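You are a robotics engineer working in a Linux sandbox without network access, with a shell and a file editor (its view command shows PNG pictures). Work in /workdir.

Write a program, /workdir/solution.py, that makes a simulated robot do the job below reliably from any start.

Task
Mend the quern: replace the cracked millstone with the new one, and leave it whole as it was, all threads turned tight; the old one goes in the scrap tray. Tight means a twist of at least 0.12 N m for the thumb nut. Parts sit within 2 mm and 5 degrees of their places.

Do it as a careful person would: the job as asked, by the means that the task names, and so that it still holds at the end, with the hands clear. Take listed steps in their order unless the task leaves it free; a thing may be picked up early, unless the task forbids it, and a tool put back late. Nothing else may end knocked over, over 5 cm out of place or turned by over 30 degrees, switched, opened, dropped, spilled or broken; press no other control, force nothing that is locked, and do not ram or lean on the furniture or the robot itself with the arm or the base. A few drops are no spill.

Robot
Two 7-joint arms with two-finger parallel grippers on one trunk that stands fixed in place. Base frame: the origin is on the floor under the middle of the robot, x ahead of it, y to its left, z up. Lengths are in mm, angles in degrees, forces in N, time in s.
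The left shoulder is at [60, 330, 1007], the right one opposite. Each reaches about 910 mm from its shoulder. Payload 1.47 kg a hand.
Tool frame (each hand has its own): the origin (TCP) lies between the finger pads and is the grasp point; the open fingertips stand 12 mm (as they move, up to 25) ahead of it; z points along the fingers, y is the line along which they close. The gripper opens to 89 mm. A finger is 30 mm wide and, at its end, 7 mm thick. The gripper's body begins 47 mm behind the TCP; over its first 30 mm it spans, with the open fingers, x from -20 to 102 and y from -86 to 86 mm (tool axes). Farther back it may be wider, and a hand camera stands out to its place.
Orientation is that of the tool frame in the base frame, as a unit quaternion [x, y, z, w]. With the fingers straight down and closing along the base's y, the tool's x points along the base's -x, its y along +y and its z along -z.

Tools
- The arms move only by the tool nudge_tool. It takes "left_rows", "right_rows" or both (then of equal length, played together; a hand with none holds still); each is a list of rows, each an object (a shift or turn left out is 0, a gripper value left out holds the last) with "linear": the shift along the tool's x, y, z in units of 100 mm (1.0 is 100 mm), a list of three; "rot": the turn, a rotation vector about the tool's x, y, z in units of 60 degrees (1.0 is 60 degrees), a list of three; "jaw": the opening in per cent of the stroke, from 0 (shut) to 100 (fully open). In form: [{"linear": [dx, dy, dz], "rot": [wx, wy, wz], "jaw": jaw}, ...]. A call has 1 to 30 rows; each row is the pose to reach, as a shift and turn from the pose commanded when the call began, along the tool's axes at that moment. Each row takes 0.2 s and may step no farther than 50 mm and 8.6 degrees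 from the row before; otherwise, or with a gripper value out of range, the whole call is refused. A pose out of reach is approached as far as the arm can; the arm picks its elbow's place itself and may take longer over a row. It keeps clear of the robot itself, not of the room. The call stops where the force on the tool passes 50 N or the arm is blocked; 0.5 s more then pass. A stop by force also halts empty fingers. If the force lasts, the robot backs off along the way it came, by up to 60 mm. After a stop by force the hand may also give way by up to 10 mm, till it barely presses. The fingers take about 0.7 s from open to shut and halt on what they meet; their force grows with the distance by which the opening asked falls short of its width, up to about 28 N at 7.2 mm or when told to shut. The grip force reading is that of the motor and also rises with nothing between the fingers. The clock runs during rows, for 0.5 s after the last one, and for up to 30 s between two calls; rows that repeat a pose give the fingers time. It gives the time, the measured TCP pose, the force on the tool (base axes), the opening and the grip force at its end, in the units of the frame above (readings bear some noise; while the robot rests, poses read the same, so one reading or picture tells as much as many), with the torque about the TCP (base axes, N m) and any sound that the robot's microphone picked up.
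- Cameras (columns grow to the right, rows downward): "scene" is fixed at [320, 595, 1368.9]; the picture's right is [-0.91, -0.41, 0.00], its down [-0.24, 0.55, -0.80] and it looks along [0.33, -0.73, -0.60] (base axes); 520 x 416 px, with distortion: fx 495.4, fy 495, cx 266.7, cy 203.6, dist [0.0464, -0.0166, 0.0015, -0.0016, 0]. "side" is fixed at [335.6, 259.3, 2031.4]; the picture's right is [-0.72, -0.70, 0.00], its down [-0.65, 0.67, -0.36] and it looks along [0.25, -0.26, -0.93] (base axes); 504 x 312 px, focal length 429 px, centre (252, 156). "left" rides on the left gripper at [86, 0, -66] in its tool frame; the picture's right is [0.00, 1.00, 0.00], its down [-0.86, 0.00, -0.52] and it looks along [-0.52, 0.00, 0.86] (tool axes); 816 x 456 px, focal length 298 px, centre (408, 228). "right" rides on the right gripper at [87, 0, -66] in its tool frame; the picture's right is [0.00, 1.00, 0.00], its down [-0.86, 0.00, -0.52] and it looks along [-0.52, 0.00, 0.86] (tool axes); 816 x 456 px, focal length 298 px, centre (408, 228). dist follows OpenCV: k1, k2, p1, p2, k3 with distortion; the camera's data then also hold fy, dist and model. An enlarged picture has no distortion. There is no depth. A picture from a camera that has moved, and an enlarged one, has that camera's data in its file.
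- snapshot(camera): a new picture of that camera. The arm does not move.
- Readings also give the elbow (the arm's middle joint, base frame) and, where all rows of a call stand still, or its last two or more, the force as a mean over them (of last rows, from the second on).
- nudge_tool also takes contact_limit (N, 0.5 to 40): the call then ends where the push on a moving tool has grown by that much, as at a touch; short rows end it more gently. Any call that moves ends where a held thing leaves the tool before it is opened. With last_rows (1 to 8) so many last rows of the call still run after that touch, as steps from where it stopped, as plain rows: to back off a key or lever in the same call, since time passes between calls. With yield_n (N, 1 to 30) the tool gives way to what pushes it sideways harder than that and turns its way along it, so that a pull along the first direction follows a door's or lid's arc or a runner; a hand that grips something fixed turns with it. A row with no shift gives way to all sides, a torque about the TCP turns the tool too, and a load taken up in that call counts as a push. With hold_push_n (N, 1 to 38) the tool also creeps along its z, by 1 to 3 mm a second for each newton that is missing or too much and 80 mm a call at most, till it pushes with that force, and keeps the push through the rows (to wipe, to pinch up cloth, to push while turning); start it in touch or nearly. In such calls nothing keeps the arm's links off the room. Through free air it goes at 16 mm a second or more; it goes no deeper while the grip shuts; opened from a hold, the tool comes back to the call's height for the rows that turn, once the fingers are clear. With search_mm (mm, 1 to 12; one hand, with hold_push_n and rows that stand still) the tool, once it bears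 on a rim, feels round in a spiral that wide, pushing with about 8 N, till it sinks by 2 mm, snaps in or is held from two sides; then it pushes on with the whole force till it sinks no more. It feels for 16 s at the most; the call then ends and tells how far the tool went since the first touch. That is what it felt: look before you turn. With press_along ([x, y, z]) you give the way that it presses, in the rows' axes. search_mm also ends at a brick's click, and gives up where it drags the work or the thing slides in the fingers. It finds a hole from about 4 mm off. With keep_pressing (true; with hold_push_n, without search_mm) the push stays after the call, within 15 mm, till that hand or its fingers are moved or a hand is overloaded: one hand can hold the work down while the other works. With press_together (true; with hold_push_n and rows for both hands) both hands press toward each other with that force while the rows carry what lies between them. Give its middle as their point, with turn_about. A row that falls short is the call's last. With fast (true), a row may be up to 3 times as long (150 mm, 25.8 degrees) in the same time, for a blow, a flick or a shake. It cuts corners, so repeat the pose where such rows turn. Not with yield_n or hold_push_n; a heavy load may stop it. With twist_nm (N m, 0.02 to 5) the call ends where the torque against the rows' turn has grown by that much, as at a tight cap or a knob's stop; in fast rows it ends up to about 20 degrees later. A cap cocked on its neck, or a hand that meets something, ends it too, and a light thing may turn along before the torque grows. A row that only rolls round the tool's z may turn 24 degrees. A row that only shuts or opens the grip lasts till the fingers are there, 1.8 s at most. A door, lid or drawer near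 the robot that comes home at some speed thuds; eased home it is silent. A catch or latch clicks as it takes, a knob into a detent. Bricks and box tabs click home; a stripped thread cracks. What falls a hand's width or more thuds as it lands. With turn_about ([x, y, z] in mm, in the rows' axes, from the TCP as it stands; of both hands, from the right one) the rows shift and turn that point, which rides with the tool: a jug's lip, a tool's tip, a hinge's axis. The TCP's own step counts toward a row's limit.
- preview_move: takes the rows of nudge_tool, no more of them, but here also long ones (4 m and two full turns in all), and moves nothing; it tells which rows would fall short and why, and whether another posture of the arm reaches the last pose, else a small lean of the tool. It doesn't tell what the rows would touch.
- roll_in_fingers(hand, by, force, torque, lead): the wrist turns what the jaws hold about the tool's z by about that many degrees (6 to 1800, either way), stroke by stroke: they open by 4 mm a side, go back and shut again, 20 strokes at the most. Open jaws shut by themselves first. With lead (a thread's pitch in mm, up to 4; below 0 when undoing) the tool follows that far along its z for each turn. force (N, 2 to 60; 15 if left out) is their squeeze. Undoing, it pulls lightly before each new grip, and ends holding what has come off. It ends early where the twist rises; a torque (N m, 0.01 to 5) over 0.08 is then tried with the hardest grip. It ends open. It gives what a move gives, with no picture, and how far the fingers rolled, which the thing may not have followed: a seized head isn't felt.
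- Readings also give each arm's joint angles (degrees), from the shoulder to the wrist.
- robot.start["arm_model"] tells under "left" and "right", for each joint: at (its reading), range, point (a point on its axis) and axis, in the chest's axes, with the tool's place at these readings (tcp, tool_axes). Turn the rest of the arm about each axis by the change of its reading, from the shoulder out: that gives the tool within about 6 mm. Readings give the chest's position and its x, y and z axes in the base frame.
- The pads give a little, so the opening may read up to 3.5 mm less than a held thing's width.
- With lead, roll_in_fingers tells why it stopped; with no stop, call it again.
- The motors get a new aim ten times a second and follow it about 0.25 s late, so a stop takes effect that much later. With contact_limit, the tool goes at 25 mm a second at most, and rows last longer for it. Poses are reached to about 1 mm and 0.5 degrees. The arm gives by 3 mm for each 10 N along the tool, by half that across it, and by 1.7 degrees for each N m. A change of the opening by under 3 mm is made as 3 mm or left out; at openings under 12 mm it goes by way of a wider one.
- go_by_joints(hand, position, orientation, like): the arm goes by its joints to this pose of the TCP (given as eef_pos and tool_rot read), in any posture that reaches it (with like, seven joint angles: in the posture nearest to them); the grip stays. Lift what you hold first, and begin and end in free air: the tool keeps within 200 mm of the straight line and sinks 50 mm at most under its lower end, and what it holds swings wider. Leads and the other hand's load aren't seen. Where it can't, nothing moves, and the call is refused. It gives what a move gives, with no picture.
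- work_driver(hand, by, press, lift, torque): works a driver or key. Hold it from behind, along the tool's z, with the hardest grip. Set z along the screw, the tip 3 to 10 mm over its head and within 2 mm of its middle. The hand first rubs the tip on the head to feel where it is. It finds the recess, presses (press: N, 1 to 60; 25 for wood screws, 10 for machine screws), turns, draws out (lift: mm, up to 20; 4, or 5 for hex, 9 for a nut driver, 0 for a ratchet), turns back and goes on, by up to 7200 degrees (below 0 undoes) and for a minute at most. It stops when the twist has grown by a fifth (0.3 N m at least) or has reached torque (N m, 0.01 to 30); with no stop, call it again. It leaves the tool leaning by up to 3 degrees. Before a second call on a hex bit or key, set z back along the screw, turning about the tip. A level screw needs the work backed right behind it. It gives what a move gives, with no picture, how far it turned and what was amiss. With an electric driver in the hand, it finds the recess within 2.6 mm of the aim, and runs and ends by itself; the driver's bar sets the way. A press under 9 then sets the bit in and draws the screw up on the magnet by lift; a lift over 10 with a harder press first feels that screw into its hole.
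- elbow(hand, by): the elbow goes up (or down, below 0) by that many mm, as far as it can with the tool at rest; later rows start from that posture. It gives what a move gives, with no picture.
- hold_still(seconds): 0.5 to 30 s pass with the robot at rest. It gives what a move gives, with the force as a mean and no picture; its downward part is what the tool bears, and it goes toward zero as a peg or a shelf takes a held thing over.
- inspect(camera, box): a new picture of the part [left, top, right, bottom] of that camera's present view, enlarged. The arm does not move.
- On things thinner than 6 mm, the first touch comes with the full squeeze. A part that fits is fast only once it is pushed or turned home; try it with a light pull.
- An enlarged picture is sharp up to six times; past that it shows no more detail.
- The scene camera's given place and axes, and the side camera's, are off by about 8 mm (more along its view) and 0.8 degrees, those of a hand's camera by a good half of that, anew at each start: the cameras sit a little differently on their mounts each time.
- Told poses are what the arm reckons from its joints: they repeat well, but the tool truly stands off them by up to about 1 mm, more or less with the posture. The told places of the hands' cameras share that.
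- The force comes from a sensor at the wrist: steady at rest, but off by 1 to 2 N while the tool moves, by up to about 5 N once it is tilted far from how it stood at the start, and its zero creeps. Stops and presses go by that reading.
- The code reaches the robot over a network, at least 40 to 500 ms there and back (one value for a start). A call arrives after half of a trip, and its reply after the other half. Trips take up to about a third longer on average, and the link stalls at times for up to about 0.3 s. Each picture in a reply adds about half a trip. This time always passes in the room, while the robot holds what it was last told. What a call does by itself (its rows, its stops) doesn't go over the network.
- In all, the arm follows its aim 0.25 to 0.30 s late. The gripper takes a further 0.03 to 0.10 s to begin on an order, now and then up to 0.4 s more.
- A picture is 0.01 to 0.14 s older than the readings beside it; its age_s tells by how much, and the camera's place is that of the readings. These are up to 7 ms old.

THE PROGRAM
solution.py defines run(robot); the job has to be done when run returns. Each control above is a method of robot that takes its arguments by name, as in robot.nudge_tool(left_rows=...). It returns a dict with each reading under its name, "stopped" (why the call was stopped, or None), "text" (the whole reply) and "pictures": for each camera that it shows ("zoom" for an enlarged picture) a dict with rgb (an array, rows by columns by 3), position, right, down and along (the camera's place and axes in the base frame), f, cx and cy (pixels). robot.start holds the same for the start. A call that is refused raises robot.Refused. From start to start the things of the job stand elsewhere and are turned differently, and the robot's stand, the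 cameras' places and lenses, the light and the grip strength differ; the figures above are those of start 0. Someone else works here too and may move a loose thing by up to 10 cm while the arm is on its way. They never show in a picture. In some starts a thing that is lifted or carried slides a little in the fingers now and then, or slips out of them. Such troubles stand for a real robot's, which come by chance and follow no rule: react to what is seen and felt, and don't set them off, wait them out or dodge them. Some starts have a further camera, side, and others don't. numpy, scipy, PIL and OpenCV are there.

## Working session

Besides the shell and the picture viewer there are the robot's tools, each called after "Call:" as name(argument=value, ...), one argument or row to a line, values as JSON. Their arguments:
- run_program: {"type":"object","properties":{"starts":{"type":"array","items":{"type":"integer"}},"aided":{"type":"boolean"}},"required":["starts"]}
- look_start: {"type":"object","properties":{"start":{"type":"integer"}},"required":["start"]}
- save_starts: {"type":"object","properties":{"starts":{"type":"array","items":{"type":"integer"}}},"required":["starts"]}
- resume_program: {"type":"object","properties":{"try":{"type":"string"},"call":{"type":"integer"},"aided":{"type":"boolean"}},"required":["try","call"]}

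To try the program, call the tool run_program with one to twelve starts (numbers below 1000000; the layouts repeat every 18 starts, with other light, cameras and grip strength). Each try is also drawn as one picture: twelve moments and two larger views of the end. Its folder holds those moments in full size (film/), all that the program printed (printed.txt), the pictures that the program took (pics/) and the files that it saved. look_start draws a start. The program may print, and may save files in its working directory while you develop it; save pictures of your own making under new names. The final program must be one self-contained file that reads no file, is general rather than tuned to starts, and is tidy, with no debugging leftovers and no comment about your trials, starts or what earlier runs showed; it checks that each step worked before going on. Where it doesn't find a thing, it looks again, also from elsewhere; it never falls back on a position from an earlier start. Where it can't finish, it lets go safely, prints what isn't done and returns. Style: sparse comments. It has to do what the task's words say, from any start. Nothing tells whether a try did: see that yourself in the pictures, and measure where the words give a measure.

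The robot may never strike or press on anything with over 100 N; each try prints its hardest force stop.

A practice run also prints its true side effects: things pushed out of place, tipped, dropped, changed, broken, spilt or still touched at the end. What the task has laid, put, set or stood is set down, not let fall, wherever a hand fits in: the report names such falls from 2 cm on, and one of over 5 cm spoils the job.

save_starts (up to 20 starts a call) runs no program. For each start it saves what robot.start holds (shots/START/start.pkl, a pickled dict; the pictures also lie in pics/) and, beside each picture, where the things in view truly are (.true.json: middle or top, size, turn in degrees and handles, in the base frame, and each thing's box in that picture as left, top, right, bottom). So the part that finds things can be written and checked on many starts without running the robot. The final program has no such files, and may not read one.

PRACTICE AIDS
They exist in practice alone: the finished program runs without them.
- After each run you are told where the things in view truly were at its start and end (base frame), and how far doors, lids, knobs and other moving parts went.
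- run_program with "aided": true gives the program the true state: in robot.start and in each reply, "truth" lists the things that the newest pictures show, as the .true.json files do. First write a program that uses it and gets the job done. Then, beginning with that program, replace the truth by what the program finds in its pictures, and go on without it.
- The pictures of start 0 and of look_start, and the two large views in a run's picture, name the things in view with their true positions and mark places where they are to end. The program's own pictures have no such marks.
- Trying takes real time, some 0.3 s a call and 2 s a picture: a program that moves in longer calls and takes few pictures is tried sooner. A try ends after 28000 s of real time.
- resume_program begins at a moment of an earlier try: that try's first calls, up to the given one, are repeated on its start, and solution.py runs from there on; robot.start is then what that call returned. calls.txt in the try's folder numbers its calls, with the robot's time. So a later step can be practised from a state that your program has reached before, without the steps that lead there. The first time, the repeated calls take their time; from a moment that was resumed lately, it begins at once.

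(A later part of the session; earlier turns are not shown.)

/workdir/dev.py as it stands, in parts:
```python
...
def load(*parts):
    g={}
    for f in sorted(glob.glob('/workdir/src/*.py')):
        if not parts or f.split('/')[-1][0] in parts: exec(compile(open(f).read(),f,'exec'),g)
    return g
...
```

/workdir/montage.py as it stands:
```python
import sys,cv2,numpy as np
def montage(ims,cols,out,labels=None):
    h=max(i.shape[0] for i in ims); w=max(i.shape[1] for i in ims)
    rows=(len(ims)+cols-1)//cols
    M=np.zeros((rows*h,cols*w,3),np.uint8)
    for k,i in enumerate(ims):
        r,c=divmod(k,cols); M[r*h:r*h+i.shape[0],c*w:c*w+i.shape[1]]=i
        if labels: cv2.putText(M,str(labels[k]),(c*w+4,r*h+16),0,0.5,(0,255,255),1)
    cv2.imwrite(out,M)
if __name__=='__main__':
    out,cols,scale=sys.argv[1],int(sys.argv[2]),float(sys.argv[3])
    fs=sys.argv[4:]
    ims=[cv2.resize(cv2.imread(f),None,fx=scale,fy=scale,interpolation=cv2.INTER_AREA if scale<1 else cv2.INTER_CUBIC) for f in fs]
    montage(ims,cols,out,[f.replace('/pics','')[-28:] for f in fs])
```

```bash
cd /workdir && ls -la . src runs && cat src/a_geom.py src/b_shapes.py
```

```text
.:
total 104
drwxr-xr-x  8 agent agent 4096 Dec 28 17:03 .
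drwxr-xr-x 22 root  root  4096 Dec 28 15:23 ..
-rw-r--r--  1 agent agent 5080 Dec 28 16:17 body.py
-rw-r--r--  1 agent agent 1359 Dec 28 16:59 dev.py
-rw-r--r--  1 agent agent 1405 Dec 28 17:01 dims.pkl
-rw-r--r--  1 agent agent 3026 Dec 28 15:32 lib0.py
-rw-r--r--  1 agent agent 3415 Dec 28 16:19 lib1.py
-rw-r--r--  1 agent agent  730 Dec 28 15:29 montage.py
drwxr-xr-x  2 agent agent 4096 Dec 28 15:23 pics
drwxr-xr-x  9 agent agent 4096 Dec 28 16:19 runs
drwxr-xr-x 20 agent agent 4096 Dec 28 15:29 shots
-rw-r--r--  1 agent agent 8495 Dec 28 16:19 solution.py
drwxr-xr-x  2 agent agent 4096 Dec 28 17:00 src
drwxr-xr-x  3 agent agent 4096 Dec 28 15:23 start0
-rw-r--r--  1 agent agent  542 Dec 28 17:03 t_c.py
-rw-r--r--  1 agent agent 2287 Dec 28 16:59 t_dims.py
-rw-r--r--  1 agent agent 2295 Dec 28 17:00 t_dims2.py
-rw-r--r--  1 agent agent 1800 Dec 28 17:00 t_dims3.py
-rw-r--r--  1 agent agent 1748 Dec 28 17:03 t_dims4.py
-rw-r--r--  1 agent agent 1536 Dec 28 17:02 t_hand.py
-rw-r--r--  1 agent agent  701 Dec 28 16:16 t_ortho.py
-rw-r--r--  1 agent agent  284 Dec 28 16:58 t_show.py
drwxr-xr-x  2 agent agent 4096 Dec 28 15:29 v

runs:
total 36
drwxr-xr-x 9 agent agent 4096 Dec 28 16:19 .
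drwxr-xr-x 8 agent agent 4096 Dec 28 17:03 ..
drwxr-xr-x 4 agent agent 4096 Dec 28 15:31 002_start0
drwxr-xr-x 4 agent agent 4096 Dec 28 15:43 003_start0
drwxr-xr-x 4 agent agent 4096 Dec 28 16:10 004_start0
drwxr-xr-x 4 agent agent 4096 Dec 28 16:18 005_start1
drwxr-xr-x 4 agent agent 4096 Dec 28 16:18 005_start2
drwxr-xr-x 4 agent agent 4096 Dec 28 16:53 006_start1
drwxr-xr-x 4 agent agent 4096 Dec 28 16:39 006_start2

src:
total 36
drwxr-xr-x 2 agent agent 4096 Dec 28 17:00 .
drwxr-xr-x 8 agent agent 4096 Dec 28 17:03 ..
-rw-r--r-- 1 agent agent 1726 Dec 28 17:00 a_geom.py
-rw-r--r-- 1 agent agent 4623 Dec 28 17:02 b_shapes.py
-rw-r--r-- 1 agent agent 2416 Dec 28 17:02 c_parts.py
-rw-r--r-- 1 agent agent 8367 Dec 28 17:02 d_fit.py
"""Mend the quern: swap its cracked millstone for the new one.

Things are placed by fitting edge models to the hand cameras' pictures. The right hand does
the fine work; the left one passes it what lies beyond its reach. Units: mm, degrees, N.
"""
import cv2
import numpy as np
from scipy import ndimage
from scipy.optimize import least_squares
from scipy.spatial.transform import Rotation

cv2.setNumThreads(1)
UP = np.array([0.0, 0.0, 1.0])


class Failed(Exception):
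    """The job can't go on."""


class Slipped(Exception):
    """The held part has left the fingers."""


# ---------------------------------------------------------------- poses (4 x 4 matrices)

def shift(x=0.0, y=0.0, z=0.0):
    pose = np.eye(4)
    pose[:3, 3] = x, y, z
    return pose


def turn(x=0.0, y=0.0, z=0.0):
    pose = np.eye(4)
    pose[:3, :3] = cv2.Rodrigues(np.radians([x, y, z]))[0]
    return pose


def inverse(pose):
    return np.linalg.inv(pose)


def apply(pose, points):
    return np.asarray(points) @ pose[:3, :3].T + pose[:3, 3]


def unit(vectors):
    return vectors / np.maximum(np.linalg.norm(vectors, axis=-1, keepdims=True), 1e-9)


def wrap(angle, period=360.0):
    return (angle + period / 2) % period - period / 2


def yaw_of(pose):
    return np.degrees(np.arctan2(-pose[0, 1], pose[1, 1]))


def tilt_of(pose):
    return np.degrees(np.arccos(np.clip(pose[2, 2], -1, 1)))


def apart(a, b):
    return np.linalg.norm(a[:2, 3] - b[:2, 3])


def standing(x, y, z, yaw=0.0):
    return shift(x, y, z) @ turn(z=yaw)


def pointing_down(x, y, z, yaw, pitch=0.0):
    """Tool pose; a positive pitch lifts the camera's side and steepens its view."""
    return standing(x, y, z, yaw) @ turn(y=pitch) @ turn(y=180)


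# ---------------------------------------------------------------- shapes

def polygon(sides, start=0.0):
    angles = np.radians(start + np.arange(sides) * 360 / sides)
    return np.stack([np.cos(angles), np.sin(angles)], 1)


def rectangle(half_x, half_y):
    return np.array([[1, 1], [-1, 1], [-1, -1], [1, -1]]) * [half_x, half_y]


def rounded(half_x, half_y, radius):
    arc = polygon(16)[:5] * radius + [half_x - radius, half_y - radius]
    return np.vstack([arc, arc[::-1] * [-1, 1], -arc, arc[::-1] * [1, -1]])


def rings(outline, profile, centre):
    return np.array([np.c_[outline * scale + centre, np.full(len(outline), z)] for scale, z in profile])


def stretch(planes, points, eye, skin):
    """The shares of the ways from the points to the eye at which they enter and leave a convex body."""
    normals, offsets = planes
    room = offsets + skin - points @ normals.T
    rate = (eye - points) @ normals.T + 1e-9
    return np.where(rate < 0, room / rate, 0).max(1), np.where(rate > 0, room / rate, 1).min(1)


class Shape:
    """Convex solids, hollows in them and flat marks, with sample points along their edges."""

    def __init__(self, spacing=1.5):
        self.spacing = spacing
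        self.solids, self.hollows, self.corners = [], {}, []
        self.edges = np.zeros((0, 4, 3))    # point, direction and the normals of both faces
        self.sharp = np.zeros(0, bool)

    def add_edges(self, starts, ends, normals_a, normals_b, sharp):
        lengths = np.linalg.norm(ends - starts, axis=1)
        counts = np.maximum(np.round(lengths / self.spacing), 1).astype(int)
        rows = np.stack(np.broadcast_arrays(starts, unit(ends - starts), normals_a, normals_b), 1).repeat(counts, 0)
        way = np.concatenate([(np.arange(count) + 0.5) * length / count for count, length in zip(counts, lengths)])
        rows[:, 0] += way[:, None] * rows[:, 1]
        self.edges = np.vstack([self.edges, rows])
        self.sharp = np.r_[self.sharp, np.full(len(rows), sharp)]

    def add_walls(self, ring, facing, bottom):
        after = np.roll(ring, -1, 1)
        sides = unit(np.cross(after[:-1] - ring[:-1], ring[1:] - ring[:-1]))
        faces = [bottom * UP, *(facing * sides), UP]
        for k in range(len(ring)):
            self.add_edges(ring[k], after[k], faces[k], faces[k + 1], True)
        for k, side in enumerate(facing * sides):
            self.add_edges(ring[k], ring[k + 1], side, np.roll(side, 1, 0), ring.shape[1] <= 6)
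        normals = np.vstack([-UP, UP, *sides])
        return normals, (normals * np.vstack([ring[0, 0], ring[-1, 0], *ring[:-1]])).sum(1)

    def solid(self, outline, profile, centre=(0, 0)):
        """The outline, scaled along a profile of (scale, z) from the bottom up."""
        ring = rings(outline, profile, centre)
        self.solids.append(self.add_walls(ring, 1, -1))
        self.corners.append(ring.reshape(-1, 3))
        return self

    def hollow(self, outline, profile, through=True):
        normals, offsets = self.add_walls(rings(outline, profile, (0, 0)), -1, -1 if through else 1)
        offsets[:2] += 50 * through, 50
        self.hollows[len(self.solids) - 1] = normals, offsets
        return self

    def mark(self, outline, scale, z, centre=(0, 0), facing=1):
        ring = rings(outline, [(scale, z)], centre)[0]
        self.add_edges(ring, np.roll(ring, -1, 0), facing * UP, facing * UP, True)
        return self

    def hides(self, points, eye):
        hidden = np.zeros(len(points), bool)
        for k, planes in enumerate(self.solids):
            enter, leave = stretch(planes, points, eye, -0.2)
            hit = enter < leave
            if k in self.hollows:
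                first, last = stretch(self.hollows[k], points, eye, 0.2)
                hit &= (first > enter) | (last < leave)
            hidden |= hit
        return hidden

    def seen_edges(self, eye):
        sight = eye - self.edges[:, 0]
        front_a = (self.edges[:, 2] * sight).sum(1) > 0
        front_b = (self.edges[:, 3] * sight).sum(1) > 0
        index = np.flatnonzero((front_a != front_b) | (self.sharp & front_a))
        return index[~self.hides(self.edges[index, 0], eye)]

    def depth(self, points):
        """About how far the points lie inside (below 0: outside)."""
        def within(planes):
            return (planes[1] - points @ planes[0].T).min(1)
        return np.max([np.minimum(within(planes), -within(self.hollows[k])) if k in self.hollows else within(planes)
                       for k, planes in enumerate(self.solids)], 0)


ROUND, SMALL, HEX = polygon(40), polygon(20), polygon(6, 30)
```

```bash
cd /workdir && cat src/c_parts.py src/d_fit.py dev.py
```

```text
BED_TOP, STONE_TOP, SHOULDER, SPINDLE_TOP, NUT_TOP = 66.0, 90.0, 99.0, 109.0, 123.0
HANDLE_X = 49.5


def base_shape(shape):
    shape.solid(ROUND, [(68, 0), (68, 16), (55.7, 20)])
    shape.solid(ROUND, [(55.7, 20), (55.7, 55)]).hollow(ROUND, [(51.8, 46), (51.8, 55)], through=False)
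    shape.solid(ROUND, [(29, 46), (29, BED_TOP)]).solid(SMALL, [(5, BED_TOP), (5, SHOULDER)])
    return shape.solid(SMALL, [(4, SHOULDER), (4, SPINDLE_TOP - 1), (3, SPINDLE_TOP)])


def stone_shape(shape, z=0.0):
    shape.solid(ROUND, [(29, z), (29, z + 24)]).solid(HEX, [(10.4, z + 24), (10.4, z + 32)])
    shape.mark(SMALL, 5.4, z + 32).mark(SMALL, 5.4, z, facing=-1)
    return shape.mark(SMALL, 3.9, z + 24, (0, 21)).mark(SMALL, 3.9, z + 24, (0, -21))


def crank_shape(shape, z=0.0):
    shape.solid(ROUND, [(17, z), (17, z + 8)]).hollow(HEX, [(10.77, z), (10.77, z + 8)])
    shape.solid(rectangle(20.8, 6.3), [(1, z), (1, z + 7)], (34.8, 0))
    return shape.solid(SMALL, [(6.3, z + 7), (8.5, z + 12.7), (8.5, z + 37.4), (5.4, z + 42.5)], (HANDLE_X, 0))


def nut_shape(shape, z=0.0):
    shape.solid(SMALL, [(13, z), (13, z + 3.1), (12.3, z + 4)]).solid(SMALL, [(10, z + 4), (10, z + 11)])
    return shape.solid(polygon(12), [(14, z + 11), (14, z + 22), (12, z + 24)]).mark(SMALL, 4.2, z, facing=-1)


BASE = base_shape(Shape())
WITH_STONE = stone_shape(base_shape(Shape()), BED_TOP)
WITH_CRANK = crank_shape(stone_shape(base_shape(Shape()), BED_TOP), STONE_TOP)
WHOLE = nut_shape(crank_shape(stone_shape(base_shape(Shape()), BED_TOP), STONE_TOP), SHOULDER)
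STONE, CRANK, NUT = stone_shape(Shape()), crank_shape(Shape()), nut_shape(Shape(1.0))
TRAY = Shape(3).solid(rounded(65, 60, 14), [(0.97, 0), (1, 26)]).hollow(rounded(62, 57, 11), [(0.97, 4), (1, 26)], through=False)


def fingertip(opening):
    """How far the fingertips stand ahead of the TCP."""
    return np.sqrt(55 ** 2 - (opening / 2 - 8.9) ** 2) - 30


def finger_shape(opening):
    """The room that the fingers take up in a picture."""
    shape, tip = Shape(spacing=50), fingertip(opening)
    for side in (-1, 1):
        shape.solid(rectangle(15.5, 3.5), [(1, tip - 40), (1, tip + 0.5)], (0, side * (opening / 2 + 4.3)))
        shape.solid(rectangle(15.5, 6), [(1, tip - 70), (1, tip - 18)], (0, side * (opening / 2 + 6.8)))
        shape.solid(rectangle(19, 16), [(1, tip - 90), (1, tip - 41)], (0, side * (opening / 2 + 19)))
    return shape


# ---------------------------------------------------------------- pictures and model fitting

class View:
    """A hand camera's picture, with the hand's pose and opening at the time."""

    def __init__(self, picture, tool, opening, mount):
        self.rgb = np.ascontiguousarray(picture["rgb"])
        self.told = np.eye(4)
        self.told[:3] = np.array([picture[k] for k in ("right", "down", "along", "position")]).T
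        self.f, self.centre = picture["f"], np.array([picture["cx"], picture["cy"]]) - 0.5
        self.tool, self.mount = tool, mount
        self.fingers = (finger_shape(opening), tool)
        self.image = cv2.GaussianBlur(np.log(self.rgb.astype(np.float32) + 25), (0, 0), 1.0)

    @property
    def camera(self):
        return self.told @ shift(*self.mount[:3]) @ turn(*self.mount[3:])

    def project(self, points, pose=np.eye(4)):
        local = apply(inverse(self.camera) @ pose, points)
        return self.centre + self.f * local[..., :2] / np.maximum(local[..., 2:], 1.0)

    def ray(self, pixels):
        flat = (np.asarray(pixels) - self.centre) / self.f
        return unit(np.concatenate([flat, np.ones_like(flat[..., :1])], -1)) @ self.camera[:3, :3].T

    def inside(self, pixels, margin=3):
        return ((pixels > margin) & (pixels < np.array(self.rgb.shape[1::-1]) - 1 - margin)).all(-1)

    def hidden(self, points, others=()):
        hidden = ~self.inside(self.project(points))
        for shape, pose in [self.fingers, *others]:
            back = inverse(pose)
            hidden |= shape.hides(apply(back, points), apply(back, self.camera[:3, 3]))
        return hidden

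    def outline(self, shape, pose, others=()):
        """The model's edge points that this view shows, and their normals in the picture."""
        edges = shape.edges[shape.seen_edges(apply(inverse(pose), self.camera[:3, 3]))]
        edges = edges[~self.hidden(apply(pose, edges[:, 0]), others)]
        points = edges[:, 0]
        along = unit(self.project(points + 0.1 * edges[:, 1], pose) - self.project(points, pose))
        return points, along[:, ::-1] * [1, -1]

    def pixels_per_mm(self, pose):
        return self.f / np.linalg.norm(pose[:3, 3] - self.camera[:3, 3])


def sample(image, pixels):
    grid = np.asarray(pixels, np.float32).reshape(-1, np.shape(pixels)[-2], 2)
    values = cv2.remap(image, grid, None, cv2.INTER_LINEAR, borderMode=cv2.BORDER_REPLICATE)
    return values.reshape(np.shape(pixels)[:-1] + image.shape[2:])


def nearest_edges(view, pixels, normals, reach):
    """Offset along each normal to the likeliest edge, and how clear that edge is (0 to 1)."""
    reach = max(reach, 2.5)
    steps = np.arange(-np.ceil(reach) - 2, np.ceil(reach) + 3)
    line = pixels[:, None] + steps[:, None] * normals[:, None]
    along = (normals[:, ::-1] * [1, -1])[:, None] * 1.5
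    profile = sum(sample(view.image, line + k * along) for k in (-1, 0, 1)) / 3
    strength = np.linalg.norm(profile[:, 2:] - profile[:, :-2], axis=2)
    before, here, after = strength[:, :-2], strength[:, 1:-1], strength[:, 2:]
    clear = here ** 2 / (here ** 2 + 0.09 ** 2) * ((here >= before) & (here >= after))
    best = np.argmax(clear * here ** 0.25 * np.exp(-(steps[2:-2] / reach) ** 2 * 1.5), 1)
    rows = np.arange(len(best))
    a, b, c = before[rows, best], here[rows, best], after[rows, best]
    return steps[2:-2][best] + np.clip((a - c) / (2 * (a - 2 * b + c) - 1e-9), -0.5, 0.5), clear[rows, best]


def match(views, shape, pose, others=(), slack=0.4):
    """Share of the model's edges that the pictures confirm."""
    good = []
    for view in views:
        points, normals = view.outline(shape, pose, others)
        if len(points) > 10:
            width = max(slack * view.pixels_per_mm(pose), 1.0)
            offset, clear = nearest_edges(view, view.project(points, pose), normals, 2 * width)
            good.append(clear * np.exp(-(offset / width) ** 2 / 2))
    return float(np.concatenate(good).mean()) if good else 0.0


def fit(views, shape, place, spread, others=(), reaches=(3, 2, 1.4, 1, 0.7)):
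    """Finds the x for which the shape at place(x) lies on the pictures' edges.

    spread is how far each element of x may be off 0; reaches are the search widths in mm.
    """
    spread = np.asarray(spread, float)
    x = np.zeros(len(spread))
    for reach in reaches:
        pose, found = place(x), []
        for view in views:
            points, normals = view.outline(shape, pose, others)
            if len(points) > 10:
                scale, pixels = view.pixels_per_mm(pose), view.project(points, pose)
                offset, clear = nearest_edges(view, pixels, normals, reach * scale)
                found.append((view, points, normals / scale, pixels + offset[:, None] * normals, clear))
        if not found:
            break

        def misses(y):
            at = place(y)
            return np.concatenate([((v.project(p, at) - q) * n).sum(1) for v, p, n, q, _ in found])

        start, miss = x.copy(), misses(x)
        slopes = np.stack([(misses(x + 0.05 * step) - miss) / 0.05 for step in np.eye(len(x))], 1)
        clear = np.concatenate([entry[4] for entry in found])
        for width in np.array([1, 0.6, 0.4, 0.3, 0.3]) * reach:
            weights = clear / (1 + ((miss + slopes @ (x - start)) / width) ** 2) ** 2 / width ** 2
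            normal = slopes.T @ (slopes * weights[:, None]) + np.diag(spread ** -2)
            x = start - np.linalg.solve(normal, slopes.T @ (weights * miss) + start / spread ** 2)
    return place(x)


def edge_field(view, blur):
    """Edge directions as doubled-angle vectors, spread over blur pixels."""
    gx = cv2.Sobel(view.image, cv2.CV_32F, 1, 0, scale=0.25)
    gy = cv2.Sobel(view.image, cv2.CV_32F, 0, 1, scale=0.25)
    xx, yy, xy = (gx * gx).sum(2), (gy * gy).sum(2), (gx * gy).sum(2)
    field = np.dstack([xx - yy, 2 * xy]) / (xx + yy + 0.1 ** 2)[..., None]
    return cv2.GaussianBlur(field, (0, 0), max(blur, 0.6))


def grid(radius, step):
    line = np.arange(-round(radius / step), round(radius / step) + 1) * step
    points = np.array([(x, y, 0) for x in line for y in line], float)
    return points[np.linalg.norm(points, axis=1) <= radius + step / 2]


def scan(views, shape, poses, offsets, blur, others=(), keep=1):
    """The best of the poses, each moved by the best of the offsets."""
    scores = np.zeros((len(poses), len(offsets)))
    for view in views:
        field = edge_field(view, blur * view.pixels_per_mm(poses[0]))
        for score, pose in zip(scores, poses):
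            points, normals = view.outline(shape, pose, others)
            thin = slice(None, None, len(points) // 250 + 1)
            points, (nx, ny) = apply(pose, points[thin]), normals[thin].T
            if len(points) > 10:
                pixels = view.project(points + offsets[:, None])
                seen = (sample(field, pixels) * np.c_[nx * nx - ny * ny, 2 * nx * ny]).sum(2)
                score += (seen * view.inside(pixels)).sum(1) / (len(points) + 20)
    return [shift(*offsets[scores[k].argmax()]) @ poses[k] for k in np.argsort(-scores.max(1))[:keep]]


def fit_standing(views, shape, pose, others=(), lift=0.01, reaches=(3, 2, 1.4, 1, 0.7)):
    """Refines the place and yaw of a thing that keeps its lean."""
    return fit(views, shape, lambda x: shift(*(pose[:3, 3] + x[:3])) @ turn(z=x[3]) @ shift(*-pose[:3, 3]) @ pose,
               [5, 5, lift, 5], others, reaches)


def calibrate(views, shape, pose):
    """Finds how the camera sits on its mount, from views of one thing at a known height."""
    mount = views[0].mount
    corners = np.vstack(shape.corners)[::15]
    seen = []
    for view in views:
        own = scan([view], shape, [pose], grid(22, 1.5), 1.2)[0]
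        seen.append(view.project(corners, fit_standing([view], shape, own, lift=6)))

    def place(x):
        mount[:] = x[3:]
        return shift(x[0], x[1]) @ pose @ turn(z=x[2])

    def misses(x):
        at = place(x)
        return np.concatenate([(v.project(corners, at) - s).ravel() / v.pixels_per_mm(at) for v, s in zip(views, seen)])

    spread = np.array([20, 20, 10, 5, 5, 5, 0.6, 0.6, 0.6])
    first = least_squares(lambda x: np.r_[misses(x), x / spread], np.zeros(9), loss="soft_l1", f_scale=0.5).x
    return fit(views, shape, lambda x: place(first + x), spread, reaches=(2, 1.4, 1, 0.7, 0.7))


import pickle,glob,json,time,sys
def load(*parts):
    g={}
    for f in sorted(glob.glob('/workdir/src/*.py')):
        if not parts or f.split('/')[-1][0] in parts: exec(compile(open(f).read(),f,'exec'),g)
    return g
globals().update({k:v for k,v in load().items() if not k.startswith('__')})
from montage import montage
def pview(path,mount):
    d=pickle.load(open(path,'rb')); T=np.eye(4); T[:3,:3]=Rotation.from_quat(d['q']).as_matrix(); T[:3,3]=d['p']
    v=View(d['pic'],T,d['w'],mount); v.truth=d.get('truth'); v.w=d['w']; return v
def jview(path,mount,w=88.7):
    p=json.load(open(path+'.json')); p['rgb']=cv2.imread(path+'.png')[:,:,::-1]
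    cam=np.eye(4); cam[:3]=np.array([p[k] for k in ("right","down","along","position")]).T
    rel=np.eye(4); rel[:3]=np.array([[0,1,0],[-.8552,0,-.5182],[-.5182,0,.8552],[86,0,-66]]).T
    return View(p,cam@inverse(rel),w,mount)
def draw(view,items,others=(),scale=1,im=None):
    im=cv2.resize(view.rgb[:,:,::-1],None,fx=scale,fy=scale,interpolation=cv2.INTER_CUBIC) if im is None else im
    for shape,pose in items:
        pts,n=view.outline(shape,pose,others)
        for u in view.project(pts,pose): cv2.circle(im,tuple(np.round(((u+.5)*scale-.5)*16).astype(int)),14,(255,255,0),-1,cv2.LINE_AA,4)
    return im
def ps(T): return '(%.1f %.1f %.1f yaw %.1f tilt %.1f)'%(*T[:3,3],yaw_of(T),tilt_of(T))
```

```bash
cd /workdir && cat lib1.py body.py t_hand.py
```

```text
import numpy as np, cv2, json, pickle, time
from scipy.spatial.transform import Rotation as Rot
def down(yaw, pitch=0.0):
    return Rot.from_euler('ZY',[yaw,pitch],degrees=True)*Rot.from_quat([0,1,0,0])
def tip(w): return 12+np.sqrt(55**2-(35.465-(88.7-w)/2)**2)-42.04
def project(pic,P):
    d=np.asarray(P,float)-pic['position']
    z=d@np.array(pic['along'])
    return np.stack([pic['cx']+pic['f']*(d@np.array(pic['right']))/z,pic['cy']+pic['f']*(d@np.array(pic['down']))/z],-1)
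TR={}
class Hand:
    def __init__(s,robot,side):
        s.r=robot; s.side=side; s.note(robot.start); s.f=298.3
        if side in robot.start.get('pictures',{}): s.f=robot.start['pictures'][side]['f']
    def note(s,o):
        for t in o.get('truth') or []: TR[t['name']]=t
        if s.side+'_eef_pos' not in o: return o
        s.o=o; s.p=np.array(o[s.side+'_eef_pos']); s.R=Rot.from_quat(o[s.side+'_tool_rot']); s.w=o[s.side+'_gripper_width']
        for t in o.get('truth') or []: TR[t['name']]=t
        return o
    @property
    def yaw(s):
        x=s.R.apply([0,1,0]); a=np.degrees(np.arctan2(-x[0],x[1]))
        return (a-30)%360-330 if s.side=='right' else (a+30)%360-30
    def show(s,tag=''):
        o=s.o;k=s.side
        ex={a:b for a,b in o.items() if a not in('text','stopped','time_s','pictures','truth') and not a.startswith(('left','right','chest','stopped'))}
        print(tag,'t',o['time_s'],s.p,'yaw %.1f'%s.yaw,'F',o[k+'_force'],'M',o[k+'_moment'],'w',s.w,(o['stopped'] or '')[:70],ex or '')
    def rows(s,rows,**kw):
        return s.note(s.r.nudge_tool(**{s.side+'_rows':rows},**kw))
    def go(s,p=None,yaw=None,pitch=0,jaw=None,step=30,hold=0,**kw):
        p=s.p if p is None else np.array(p,float)
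        if yaw is not None and abs(yaw-s.yaw)>170:
            o=s.go((p+s.p)/2,(yaw+s.yaw)/2,pitch,jaw,step,0,**kw)
            if o['stopped']: return o
        R=s.R if yaw is None else down(yaw,pitch)
        d=s.R.inv().apply(p-s.p); w=(s.R.inv()*R).as_rotvec(degrees=True)
        n=min(30-hold,max(1,int(np.ceil(max(np.linalg.norm(d)/step,np.linalg.norm(w)/8)))))
        rows=[{'linear':list(d*min(k,n)/n/100),'rot':list(w*min(k,n)/n/60)} for k in range(1,n+1+hold)]
        if jaw is not None:
            for r in rows: r['jaw']=jaw
        o=s.rows(rows,**kw)
        if o['stopped'] and 'as was asked' not in o['stopped']: s.show('STOP')
        if o['stopped'] and 'left the tool' in o['stopped']: raise Lost()
        return o
    def jaw(s,j): return s.rows([{'jaw':j}])
    def zoom(s,P,half,tag,names=()):
        R=s.R;P=np.array(P,float)
        cam=dict(position=s.p+R.apply([86,0,-66]),right=R.apply([0,1,0]),down=R.apply([-.855,0,-.518]),along=R.apply([-.518,0,.855]),f=s.f,cx=408,cy=228)
        u,v=project(cam,P); h=half*cam['f']/((P-cam['position'])@cam['along'])
        o=s.note(s.r.inspect(camera=s.side,box=[max(0,u-h*1.79),max(0,v-h),min(816,u+h*1.79),min(456,v+h)]))
        s.keep(tag,o['pictures']['zoom'],names)
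    def snap(s,tag,names=()):
        o=s.note(s.r.snapshot(camera=s.side)); s.keep(tag,o['pictures'][s.side],names)
    def keep(s,tag,pic,names):
        pickle.dump(dict(pic=pic,p=s.p,q=s.R.as_quat(),w=s.w,side=s.side,truth=dict(TR)),open(tag+'.pkl','wb'))
        for n in names:
            t=TR[n]; print('    ',tag,n,t['centre'],t['yaw'],t['tilt'],'in hand',np.round(s.R.inv().apply(np.array(t['centre'])-s.p),1))
class Lost(Exception): pass
def C(n): return np.array(TR[n]['centre'],float)
def at(p,z): return np.array([p[0],p[1],z],float)
def setdown(H,spot,z,yaw):
    H.go(at(spot,H.p[2]),yaw); H.go(at(spot,z+8)); H.go(at(spot,z-6),contact_limit=2.5,step=1.5); H.show('set')
def job(robot,R,L):
    q=C('thumb nut'); yaw=TR['thumb nut']['yaw']
    L.go([400,330,1050],0)
    R.go([q[0]-90,q[1]-60,1020],-10); R.snap('survey0')
    for k,(y,z,pitch) in enumerate([(-20,935,0),(-110,910,0),(-200,935,0),(-290,910,0)]):
        R.go(at(q,z),y,pitch,hold=1); R.zoom(at(q,820),72,'cal%d'%k)
    R.go(at(q,900),-90,jaw=0,hold=2)
    for k in range(3):
        R.go(at(q,900),-90); R.show('corr')
    R.go(at(q,880),contact_limit=2.5,step=1.5); R.show('touch')
    R.go(at(q,900)); R.jaw(50)
    R.go(at(q,873)); R.jaw(0); R.show('grip')
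    for k in range(4):
        R.note(robot.roll_in_fingers(hand='right',by=-1800,force=30,lead=-1.25)); R.show('roll')
        if R.w<30: break
    R.go(R.p+[0,0,15]); R.zoom(R.p+R.R.apply([0,0,22]),28,'nut_held',['thumb nut','spice quern'])
    ns=q+[-70,-90,0]; cs=q+[-100,-170,0]
    setdown(R,ns,740+R.p[2]-TR['thumb nut']['foot_top_z'][0],R.yaw); R.zoom(R.p+R.R.apply([0,0,22]),28,'nut_set',['thumb nut'])
    R.jaw(55); R.go(at(R.p,915))
    q=C('spice quern')
    R.go(at(q,895),yaw,jaw=70); R.zoom(at(q,830),45,'crank_on')
    R.go(at(q,856),yaw); R.jaw(0); R.go(at(q,885),step=8); R.zoom(R.p+R.R.apply([-10,0,20]),35,'crank_held',['quern crank'])
    setdown(R,cs,766,-90); R.jaw(70); R.go(at(R.p,900))
    R.go(at(q,885),yaw,jaw=100); R.zoom(at(q,825),45,'old_on')
    R.go(at(q,831),yaw); R.jaw(0); R.go(at(q,885),step=8); R.zoom(R.p+R.R.apply([0,0,10]),40,'old_held',['cracked millstone'])
    R.snap('tray_look')
    setdown(R,C('scrap tray'),769,TR['scrap tray']['yaw']); R.jaw(88); R.go(at(R.p,900)); R.snap('tray_done')
    # new stone
    L.note(R.o); L.snap('left_survey'); n=C('new millstone')
    rs=q+[-95,85,0]
    L.go(at(n,850),10); L.zoom(at(n,765),50,'new_left',['new millstone']); n=C('new millstone')
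    L.go(at(n,775),10); L.jaw(0); L.go(at(n,795),step=10); L.zoom(L.p+L.R.apply([0,0,10]),40,'new_left_held',['new millstone'])
    setdown(L,rs,767,10); L.jaw(100); L.go(at(L.p,900)); L.go([400,330,1050],0)
    R.note(L.o)
    R.go(at(q,895),-90); R.zoom(at(q,820),60,'bare0'); R.go(at(q,895),-20); R.zoom(at(q,820),60,'bare1')
    R.go(at(rs,900),-60); R.go(at(rs,820)); R.zoom(at(rs,760),45,'new_right',['new millstone'])
    n=C('new millstone'); d=(yaw-TR['new millstone']['yaw']+90)%180-90
    a=min(-20,-20-d)
    R.go(at(n,820),a); R.go(at(n,766),a); R.jaw(0); R.go(at(n,885)); q=C('spice quern')
    R.go(at(q,885),a+d); R.zoom(R.p+R.R.apply([0,0,10]),40,'new_held',['new millstone','spice quern'])
    R.go(at(q,882),a+d); R.show('over')
    R.go(at(q,828),contact_limit=4,step=2); R.show('stone in'); R.zoom(R.p+R.R.apply([0,0,10]),40,'new_in',['new millstone','spice quern'])
    R.jaw(100); R.go(at(R.p,900)); R.zoom(at(q,825),45,'new_on',['new millstone'])
    def hub():
        y=np.radians(TR['quern crank']['yaw']); return C('quern crank')-21.5*np.array([np.cos(y),np.sin(y),0])
    R.go(at(cs,900),-90,jaw=70); R.go(at(cs,815)); R.zoom(at(cs,750)+[0,-15,0],50,'crank_table',['quern crank'])
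    h=hub(); R.go(at(h,815),TR['quern crank']['yaw']); R.go(at(h,766.5)); R.jaw(0); R.go(at(h,885))
    R.go(at(q,885),TR['new millstone']['yaw']+180*round((yaw-TR['new millstone']['yaw'])/180)); R.zoom(R.p+R.R.apply([-10,0,20]),35,'crank_held2',['quern crank'])
    R.go(at(q,868),step=5); R.go(at(q,852),contact_limit=4,step=1); R.show('crank in'); R.zoom(R.p+R.R.apply([-10,0,20]),35,'crank_in',['quern crank'])
    if R.p[2]>859:
        R.rows([{}]*3,hold_push_n=8,search_mm=3); R.show('search');  R.zoom(R.p+R.R.apply([-10,0,20]),35,'crank_in2',['quern crank'])
    R.jaw(70); R.go(at(R.p,915)); R.zoom(at(q,830),50,'crank_on2',['quern crank','new millstone'])
    R.go(at(ns,915),-20); R.go(at(ns,815)); R.zoom(at(ns,752),35,'nut_table',['thumb nut'])
    n=C('thumb nut'); R.go(at(n,774),-20); R.jaw(0); R.go(at(n,915)); R.go(at(q,915),-20); R.go(at(q,895),-20)
    R.zoom(R.p+R.R.apply([0,0,22]),28,'nut_held2',['thumb nut'])
    R.go(at(q,875),contact_limit=3,step=1); R.show('nut on'); R.zoom(R.p+R.R.apply([0,0,22]),28,'nut_on',['thumb nut'])
    for k in range(2):
        R.rows([{'rot':[0,0,i*10/60]} for i in range(1,14)],hold_push_n=4,twist_nm=0.1); R.show('turn'); R.zoom(R.p+R.R.apply([0,0,22]),28,'nut_turn',['thumb nut'])
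    R.jaw(47); R.go(R.p,-90)
    for k in range(3):
        R.note(robot.roll_in_fingers(hand='right',by=1800,force=30,lead=1.25,torque=0.2)); R.show('roll'); R.zoom(R.p+R.R.apply([0,0,22]),28,'nut_end',['thumb nut','spice quern','quern crank'])
        if R.o['stopped']: print(R.o['text'][-400:]); break
    R.go(at(R.p,950))
def run(robot):
    R=Hand(robot,'right'); L=Hand(robot,'left')
    try: job(robot,R,L)
    except Lost:
        H=R
        robot.hold_still(seconds=2); R.note(robot.snapshot(camera='scene')); print([(t['name'],t['centre'],t['tilt']) for t in TR.values() if 'centre' in t])
from dev import *
def fit_held(view,shape,grip,mid):
    # grip: part pose in tool frame
    c=apply(grip,mid)
    def at(x,g): return view.tool@shift(*(c+x[:3]))@turn(*x[3:5])@shift(*-c)@g@turn(z=x[5])
    return fit([view],shape,lambda x:at(x,grip),[4,.5,3,1.5,6,8],reaches=(3,2,1.4,1,.7,.5))
ims=[]
for s,q,yaw in((1,(573,54),-69),(2,(685,-100),-68)):
    m=np.zeros(6); vs=[pview(f'runs/006_start{s}/cal{k}.pkl',m) for k in range(4)]
    T=calibrate(vs,WHOLE,standing(q[0]-5,q[1]+5,740,yaw+3)); print(s,ps(T),m.round(2),match(vs,WHOLE,T))
    for tag,S,name,h in(('nut_held',NUT,'thumb nut',12),('nut_held2',NUT,'thumb nut',12),('nut_on',NUT,'thumb nut',12),('crank_held',CRANK,'quern crank',21.5),('crank_held2',CRANK,'quern crank',21.5),('crank_in',CRANK,'quern crank',21.5),('old_held',STONE,'cracked millstone',16),('new_held',STONE,'new millstone',16)):
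        try: v=pview(f'runs/006_start{s}/{tag}.pkl',m)
        except FileNotFoundError: continue
        t=v.truth[name]; P=standing(*t['centre'],t['yaw'])@shift(-21.5 if S is CRANK else 0,0,-h)
        R=[fit_held(v,S,inverse(v.tool)@shift(*d)@P@turn(z=d[0]*2),[0,0,h]) for d in([0,0,0],[1.5,0,-1],[-1,1,1.5])]
        print(tag,'true',ps(P),*[ps(r) for r in R],round(match([v],S,R[0]),2))
        im=draw(v,[(S,R[0])])
        for c in v.fingers[0].corners:
            cv2.polylines(im,[cv2.convexHull(v.project(c,v.tool).astype(np.int32))],True,(0,0,255))
        ims.append(cv2.resize(im,None,fx=.65,fy=.65,interpolation=cv2.INTER_AREA))
montage(ims[:9],3,'v/a.png')
```

View /workdir/start0/pics/000_scene.png

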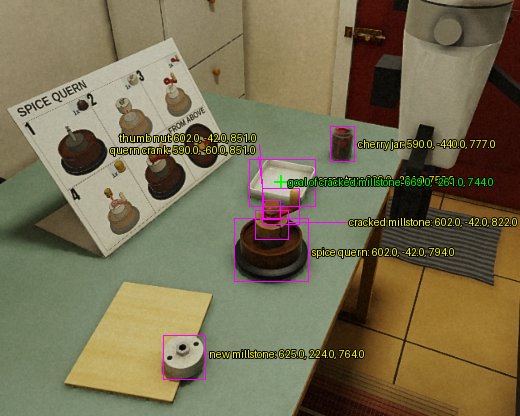

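```bash
cd /workdir && cat montage.py t_show.py t_ortho.py; ls shots/0 shots/0/pics runs/006_start1 runs/006_start1/film; cat shots/0/pics/*scene*.true.json | head -c 3000; python3 -c "
import pickle
d=pickle.load(open('shots/0/start.pkl','rb'))
print(d.keys()); print(d['arm_model']); print({k:(v if k!='rgb' else v.shape) for k,v in d['pictures']['scene'].items()})
"
```

```text
import sys,cv2,numpy as np
def montage(ims,cols,out,labels=None):
    h=max(i.shape[0] for i in ims); w=max(i.shape[1] for i in ims)
    rows=(len(ims)+cols-1)//cols
    M=np.zeros((rows*h,cols*w,3),np.uint8)
    for k,i in enumerate(ims):
        r,c=divmod(k,cols); M[r*h:r*h+i.shape[0],c*w:c*w+i.shape[1]]=i
        if labels: cv2.putText(M,str(labels[k]),(c*w+4,r*h+16),0,0.5,(0,255,255),1)
    cv2.imwrite(out,M)
if __name__=='__main__':
    out,cols,scale=sys.argv[1],int(sys.argv[2]),float(sys.argv[3])
    fs=sys.argv[4:]
    ims=[cv2.resize(cv2.imread(f),None,fx=scale,fy=scale,interpolation=cv2.INTER_AREA if scale<1 else cv2.INTER_CUBIC) for f in fs]
    montage(ims,cols,out,[f.replace('/pics','')[-28:] for f in fs])
import sys,pickle,cv2
from montage import montage
d=sys.argv[1]; tags=sys.argv[4:]; sc=float(sys.argv[3])
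montage([cv2.resize(pickle.load(open(f'{d}/{t}.pkl','rb'))['pic']['rgb'][:,:,::-1],None,fx=sc,fy=sc,interpolation=cv2.INTER_AREA) for t in tags],int(sys.argv[2]),'v/a.png',tags)
import pickle,numpy as np,cv2
from montage import montage
from lib0 import project
ims=[]
xs=np.arange(1000,250,-2.5); ys=np.arange(600,-700,-2.5)
X,Y=np.meshgrid(xs,ys,indexing='ij')
for s in range(18):
    d=pickle.load(open(f'shots/{s}/start.pkl','rb'))
    acc=[]
    for c in('left','right'):
        p=d['pictures'][c]; uv=project(p,np.stack([X,Y,X*0+740],-1)).astype(np.float32)
        acc.append(cv2.remap(p['rgb'][:,:,::-1],uv[...,0],uv[...,1],cv2.INTER_LINEAR))
    im=np.maximum(*acc).copy()
    for y,col in((330,(255,0,0)),(-330,(0,0,255))):
        cv2.circle(im,(int((600-y)/2.5),int((1000-60)/2.5)),int(690/2.5),col,1)
    ims.append(im)
montage(ims[:12],3,'v/a.png',list(range(18)))
runs/006_start1:
bare0.pkl
bare1.pkl
cal0.pkl
cal1.pkl
cal2.pkl
cal3.pkl
calls.txt
crank_held.pkl
crank_held2.pkl
crank_in.pkl
crank_in2.pkl
crank_on.pkl
crank_on2.pkl
crank_table.pkl
film
film.png
left_survey.pkl
new_held.pkl
new_in.pkl
new_left.pkl
new_left_held.pkl
new_on.pkl
new_right.pkl
nut_end.pkl
nut_held.pkl
nut_held2.pkl
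nut_on.pkl
nut_set.pkl
nut_table.pkl
nut_turn.pkl
old_held.pkl
old_on.pkl
pics
printed.txt
solution.py
survey0.pkl
tray_done.pkl
tray_look.pkl

runs/006_start1/film:
00_0s.png
01_12s.png
02_19s.png
03_30s.png
04_175s.png
05_250s.png
06_265s.png
07_294s.png
08_327s.png
09_367s.png
10_443s.png
11_513s.png

shots/0:
pics
start.pkl

shots/0/pics:
000_left.json
000_left.png
000_left.true.json
000_right.json
000_right.png
000_right.true.json
000_scene.json
000_scene.png
000_scene.true.json
000_side.json
000_side.png
000_side.true.json
{"time_s": 0.0, "things": [{"name": "spice quern", "centre": [602.0, -42.0, 794.0], "size": [136.0, 136.0, 109.0], "yaw": -123.0, "tilt": 0, "foot_top_z": [740.0, 849.0], "box": [234, 218, 308, 281]}, {"name": "new millstone", "centre": [625.0, 224.0, 764.0], "size": [58.0, 58.0, 32.0], "yaw": -32.0, "tilt": 0, "foot_top_z": [748.0, 780.0], "box": [163, 335, 205, 379]}, {"name": "quern crank", "centre": [590.0, -60.0, 851.0], "size": [72.0, 34.0, 43.0], "yaw": -123.0, "tilt": 1, "foot_top_z": [829.0, 873.0], "box": [262, 188, 299, 224]}, {"name": "thumb nut", "centre": [602.0, -42.0, 851.0], "size": [28.0, 28.0, 24.0], "yaw": -123.0, "tilt": 0, "foot_top_z": [839.0, 863.0], "box": [263, 200, 280, 219]}, {"name": "cracked millstone", "centre": [602.0, -42.0, 822.0], "size": [58.0, 58.0, 32.0], "yaw": -123.0, "tilt": 0, "foot_top_z": [806.0, 838.0], "box": [255, 210, 288, 239]}, {"name": "quern scrap", "top": [669.0, -261.0, 744.0], "size": [124.0, 114.0], "yaw": -86.0}, {"name": "scrap tray", "centre": [669.0, -261.0, 753.0], "size": [130.0, 120.0, 26.0], "yaw": -86.0, "tilt": 0, "foot_top_z": [740.0, 766.0], "box": [249, 159, 315, 206]}, {"name": "cherry jar", "centre": [590.0, -440.0, 777.0], "size": [56.0, 56.0, 74.0], "yaw": -103.0, "tilt": 0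, "foot_top_z": [740.0, 814.0], "box": [330, 126, 354, 161]}]}dict_keys(['stopped', 'text', 'time_s', 'left_eef_pos', 'left_tool_rot', 'left_force', 'left_moment', 'left_gripper_width', 'left_grasp_force', 'left_joint angles', 'left_elbow', 'right_eef_pos', 'right_tool_rot', 'right_force', 'right_moment', 'right_gripper_width', 'right_grasp_force', 'right_joint angles', 'right_elbow', 'chest position', 'chest axes', 'pictures', 'arm_model'])
{'left': {'at': [61.45, -28.13, -23.35, 120.24, -10.81, 86.0, -138.62], 'range': [[-175.0, 175.0], [-116.0, 118.0], [-175.0, 175.0], [-3.0, 181.0], [-175.0, 175.0], [-95.0, 178.0], [-175.0, 175.0]], 'point': [[60.0, 330.0, 0.0], [60.0, 330.0, 0.0], [-6.0, 451.3, 258.4], [32.6, 423.9, 281.1], [302.6, 205.5, 333.0], [302.6, 205.5, 333.0], [359.6, 155.3, 236.0]], 'axis': [[0.0, 0.0, -1.0], [0.8784, 0.478, 0.0], [0.2253, -0.4141, -0.8819], [0.6394, 0.7458, -0.1868], [-0.7486, 0.6593, 0.0701], [0.661, 0.7504, 0.0002], [0.0001, -0.0004, 1.0]], 'slides': [False, False, False, False, False, False, False], 'tcp': [359.6, 155.3, 86.2], 'tool_axes': [[-1.0, -0.0001, 0.0001], [-0.0001, 1.0, 0.0004], [-0.0001, 0.0004, -1.0]]}, 'right': {'at': [80.23, -31.4, -45.64, 117.18, -21.95, 86.21, -139.35], 'range': [[-175.0, 175.0], [-116.0, 118.0], [-175.0, 175.0], [-3.0, 181.0], [-175.0, 175.0], [-95.0, 178.0], [-175.0, 175.0]], 'point': [[60.0, -330.0, 0.0], [60.0, -330.0, 0.0], [34.1, -480.4, 250.1], [76.4, -455.9, 269.2], [358.2, -252.2, 318.4], [358.2, -252.2, 318.4], [415.9, -202.8, 221.4]], 'axis': [[0.0, 0.0, 1.0], [-0.9855, 0.1697, 0.0], [-0.0884, -0.5134, 0.8536], [-0.5855, 0.7201, 0.3724], [0.7572, 0.6498, -0.0659], [-0.6513, 0.7588, -0.0006], [0.0006, -0.0004, -1.0]], 'slides': [False, False, False, False, False, False, False], 'tcp': [416.0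, -202.8, 71.6], 'tool_axes': [[-1.0, 0.0003, -0.0006], [0.0003, 1.0, -0.0004], [0.0006, -0.0004, -1.0]]}}
{'position': array([ 320. ,  595. , 1368.9]), 'right': array([-0.9133, -0.4073,  0.    ]), 'down': array([-0.2435,  0.546 , -0.8016]), 'along': array([ 0.3265, -0.7321, -0.5979]), 'f': 495.4, 'cx': 266.7, 'cy': 203.6, 'fy': 495.0, 'dist': array([ 0.0464, -0.0166,  0.0015, -0.0016,  0.    ]), 'model': 'radial', 'age_s': 0.08, 'rgb': (416, 520, 3)}
```

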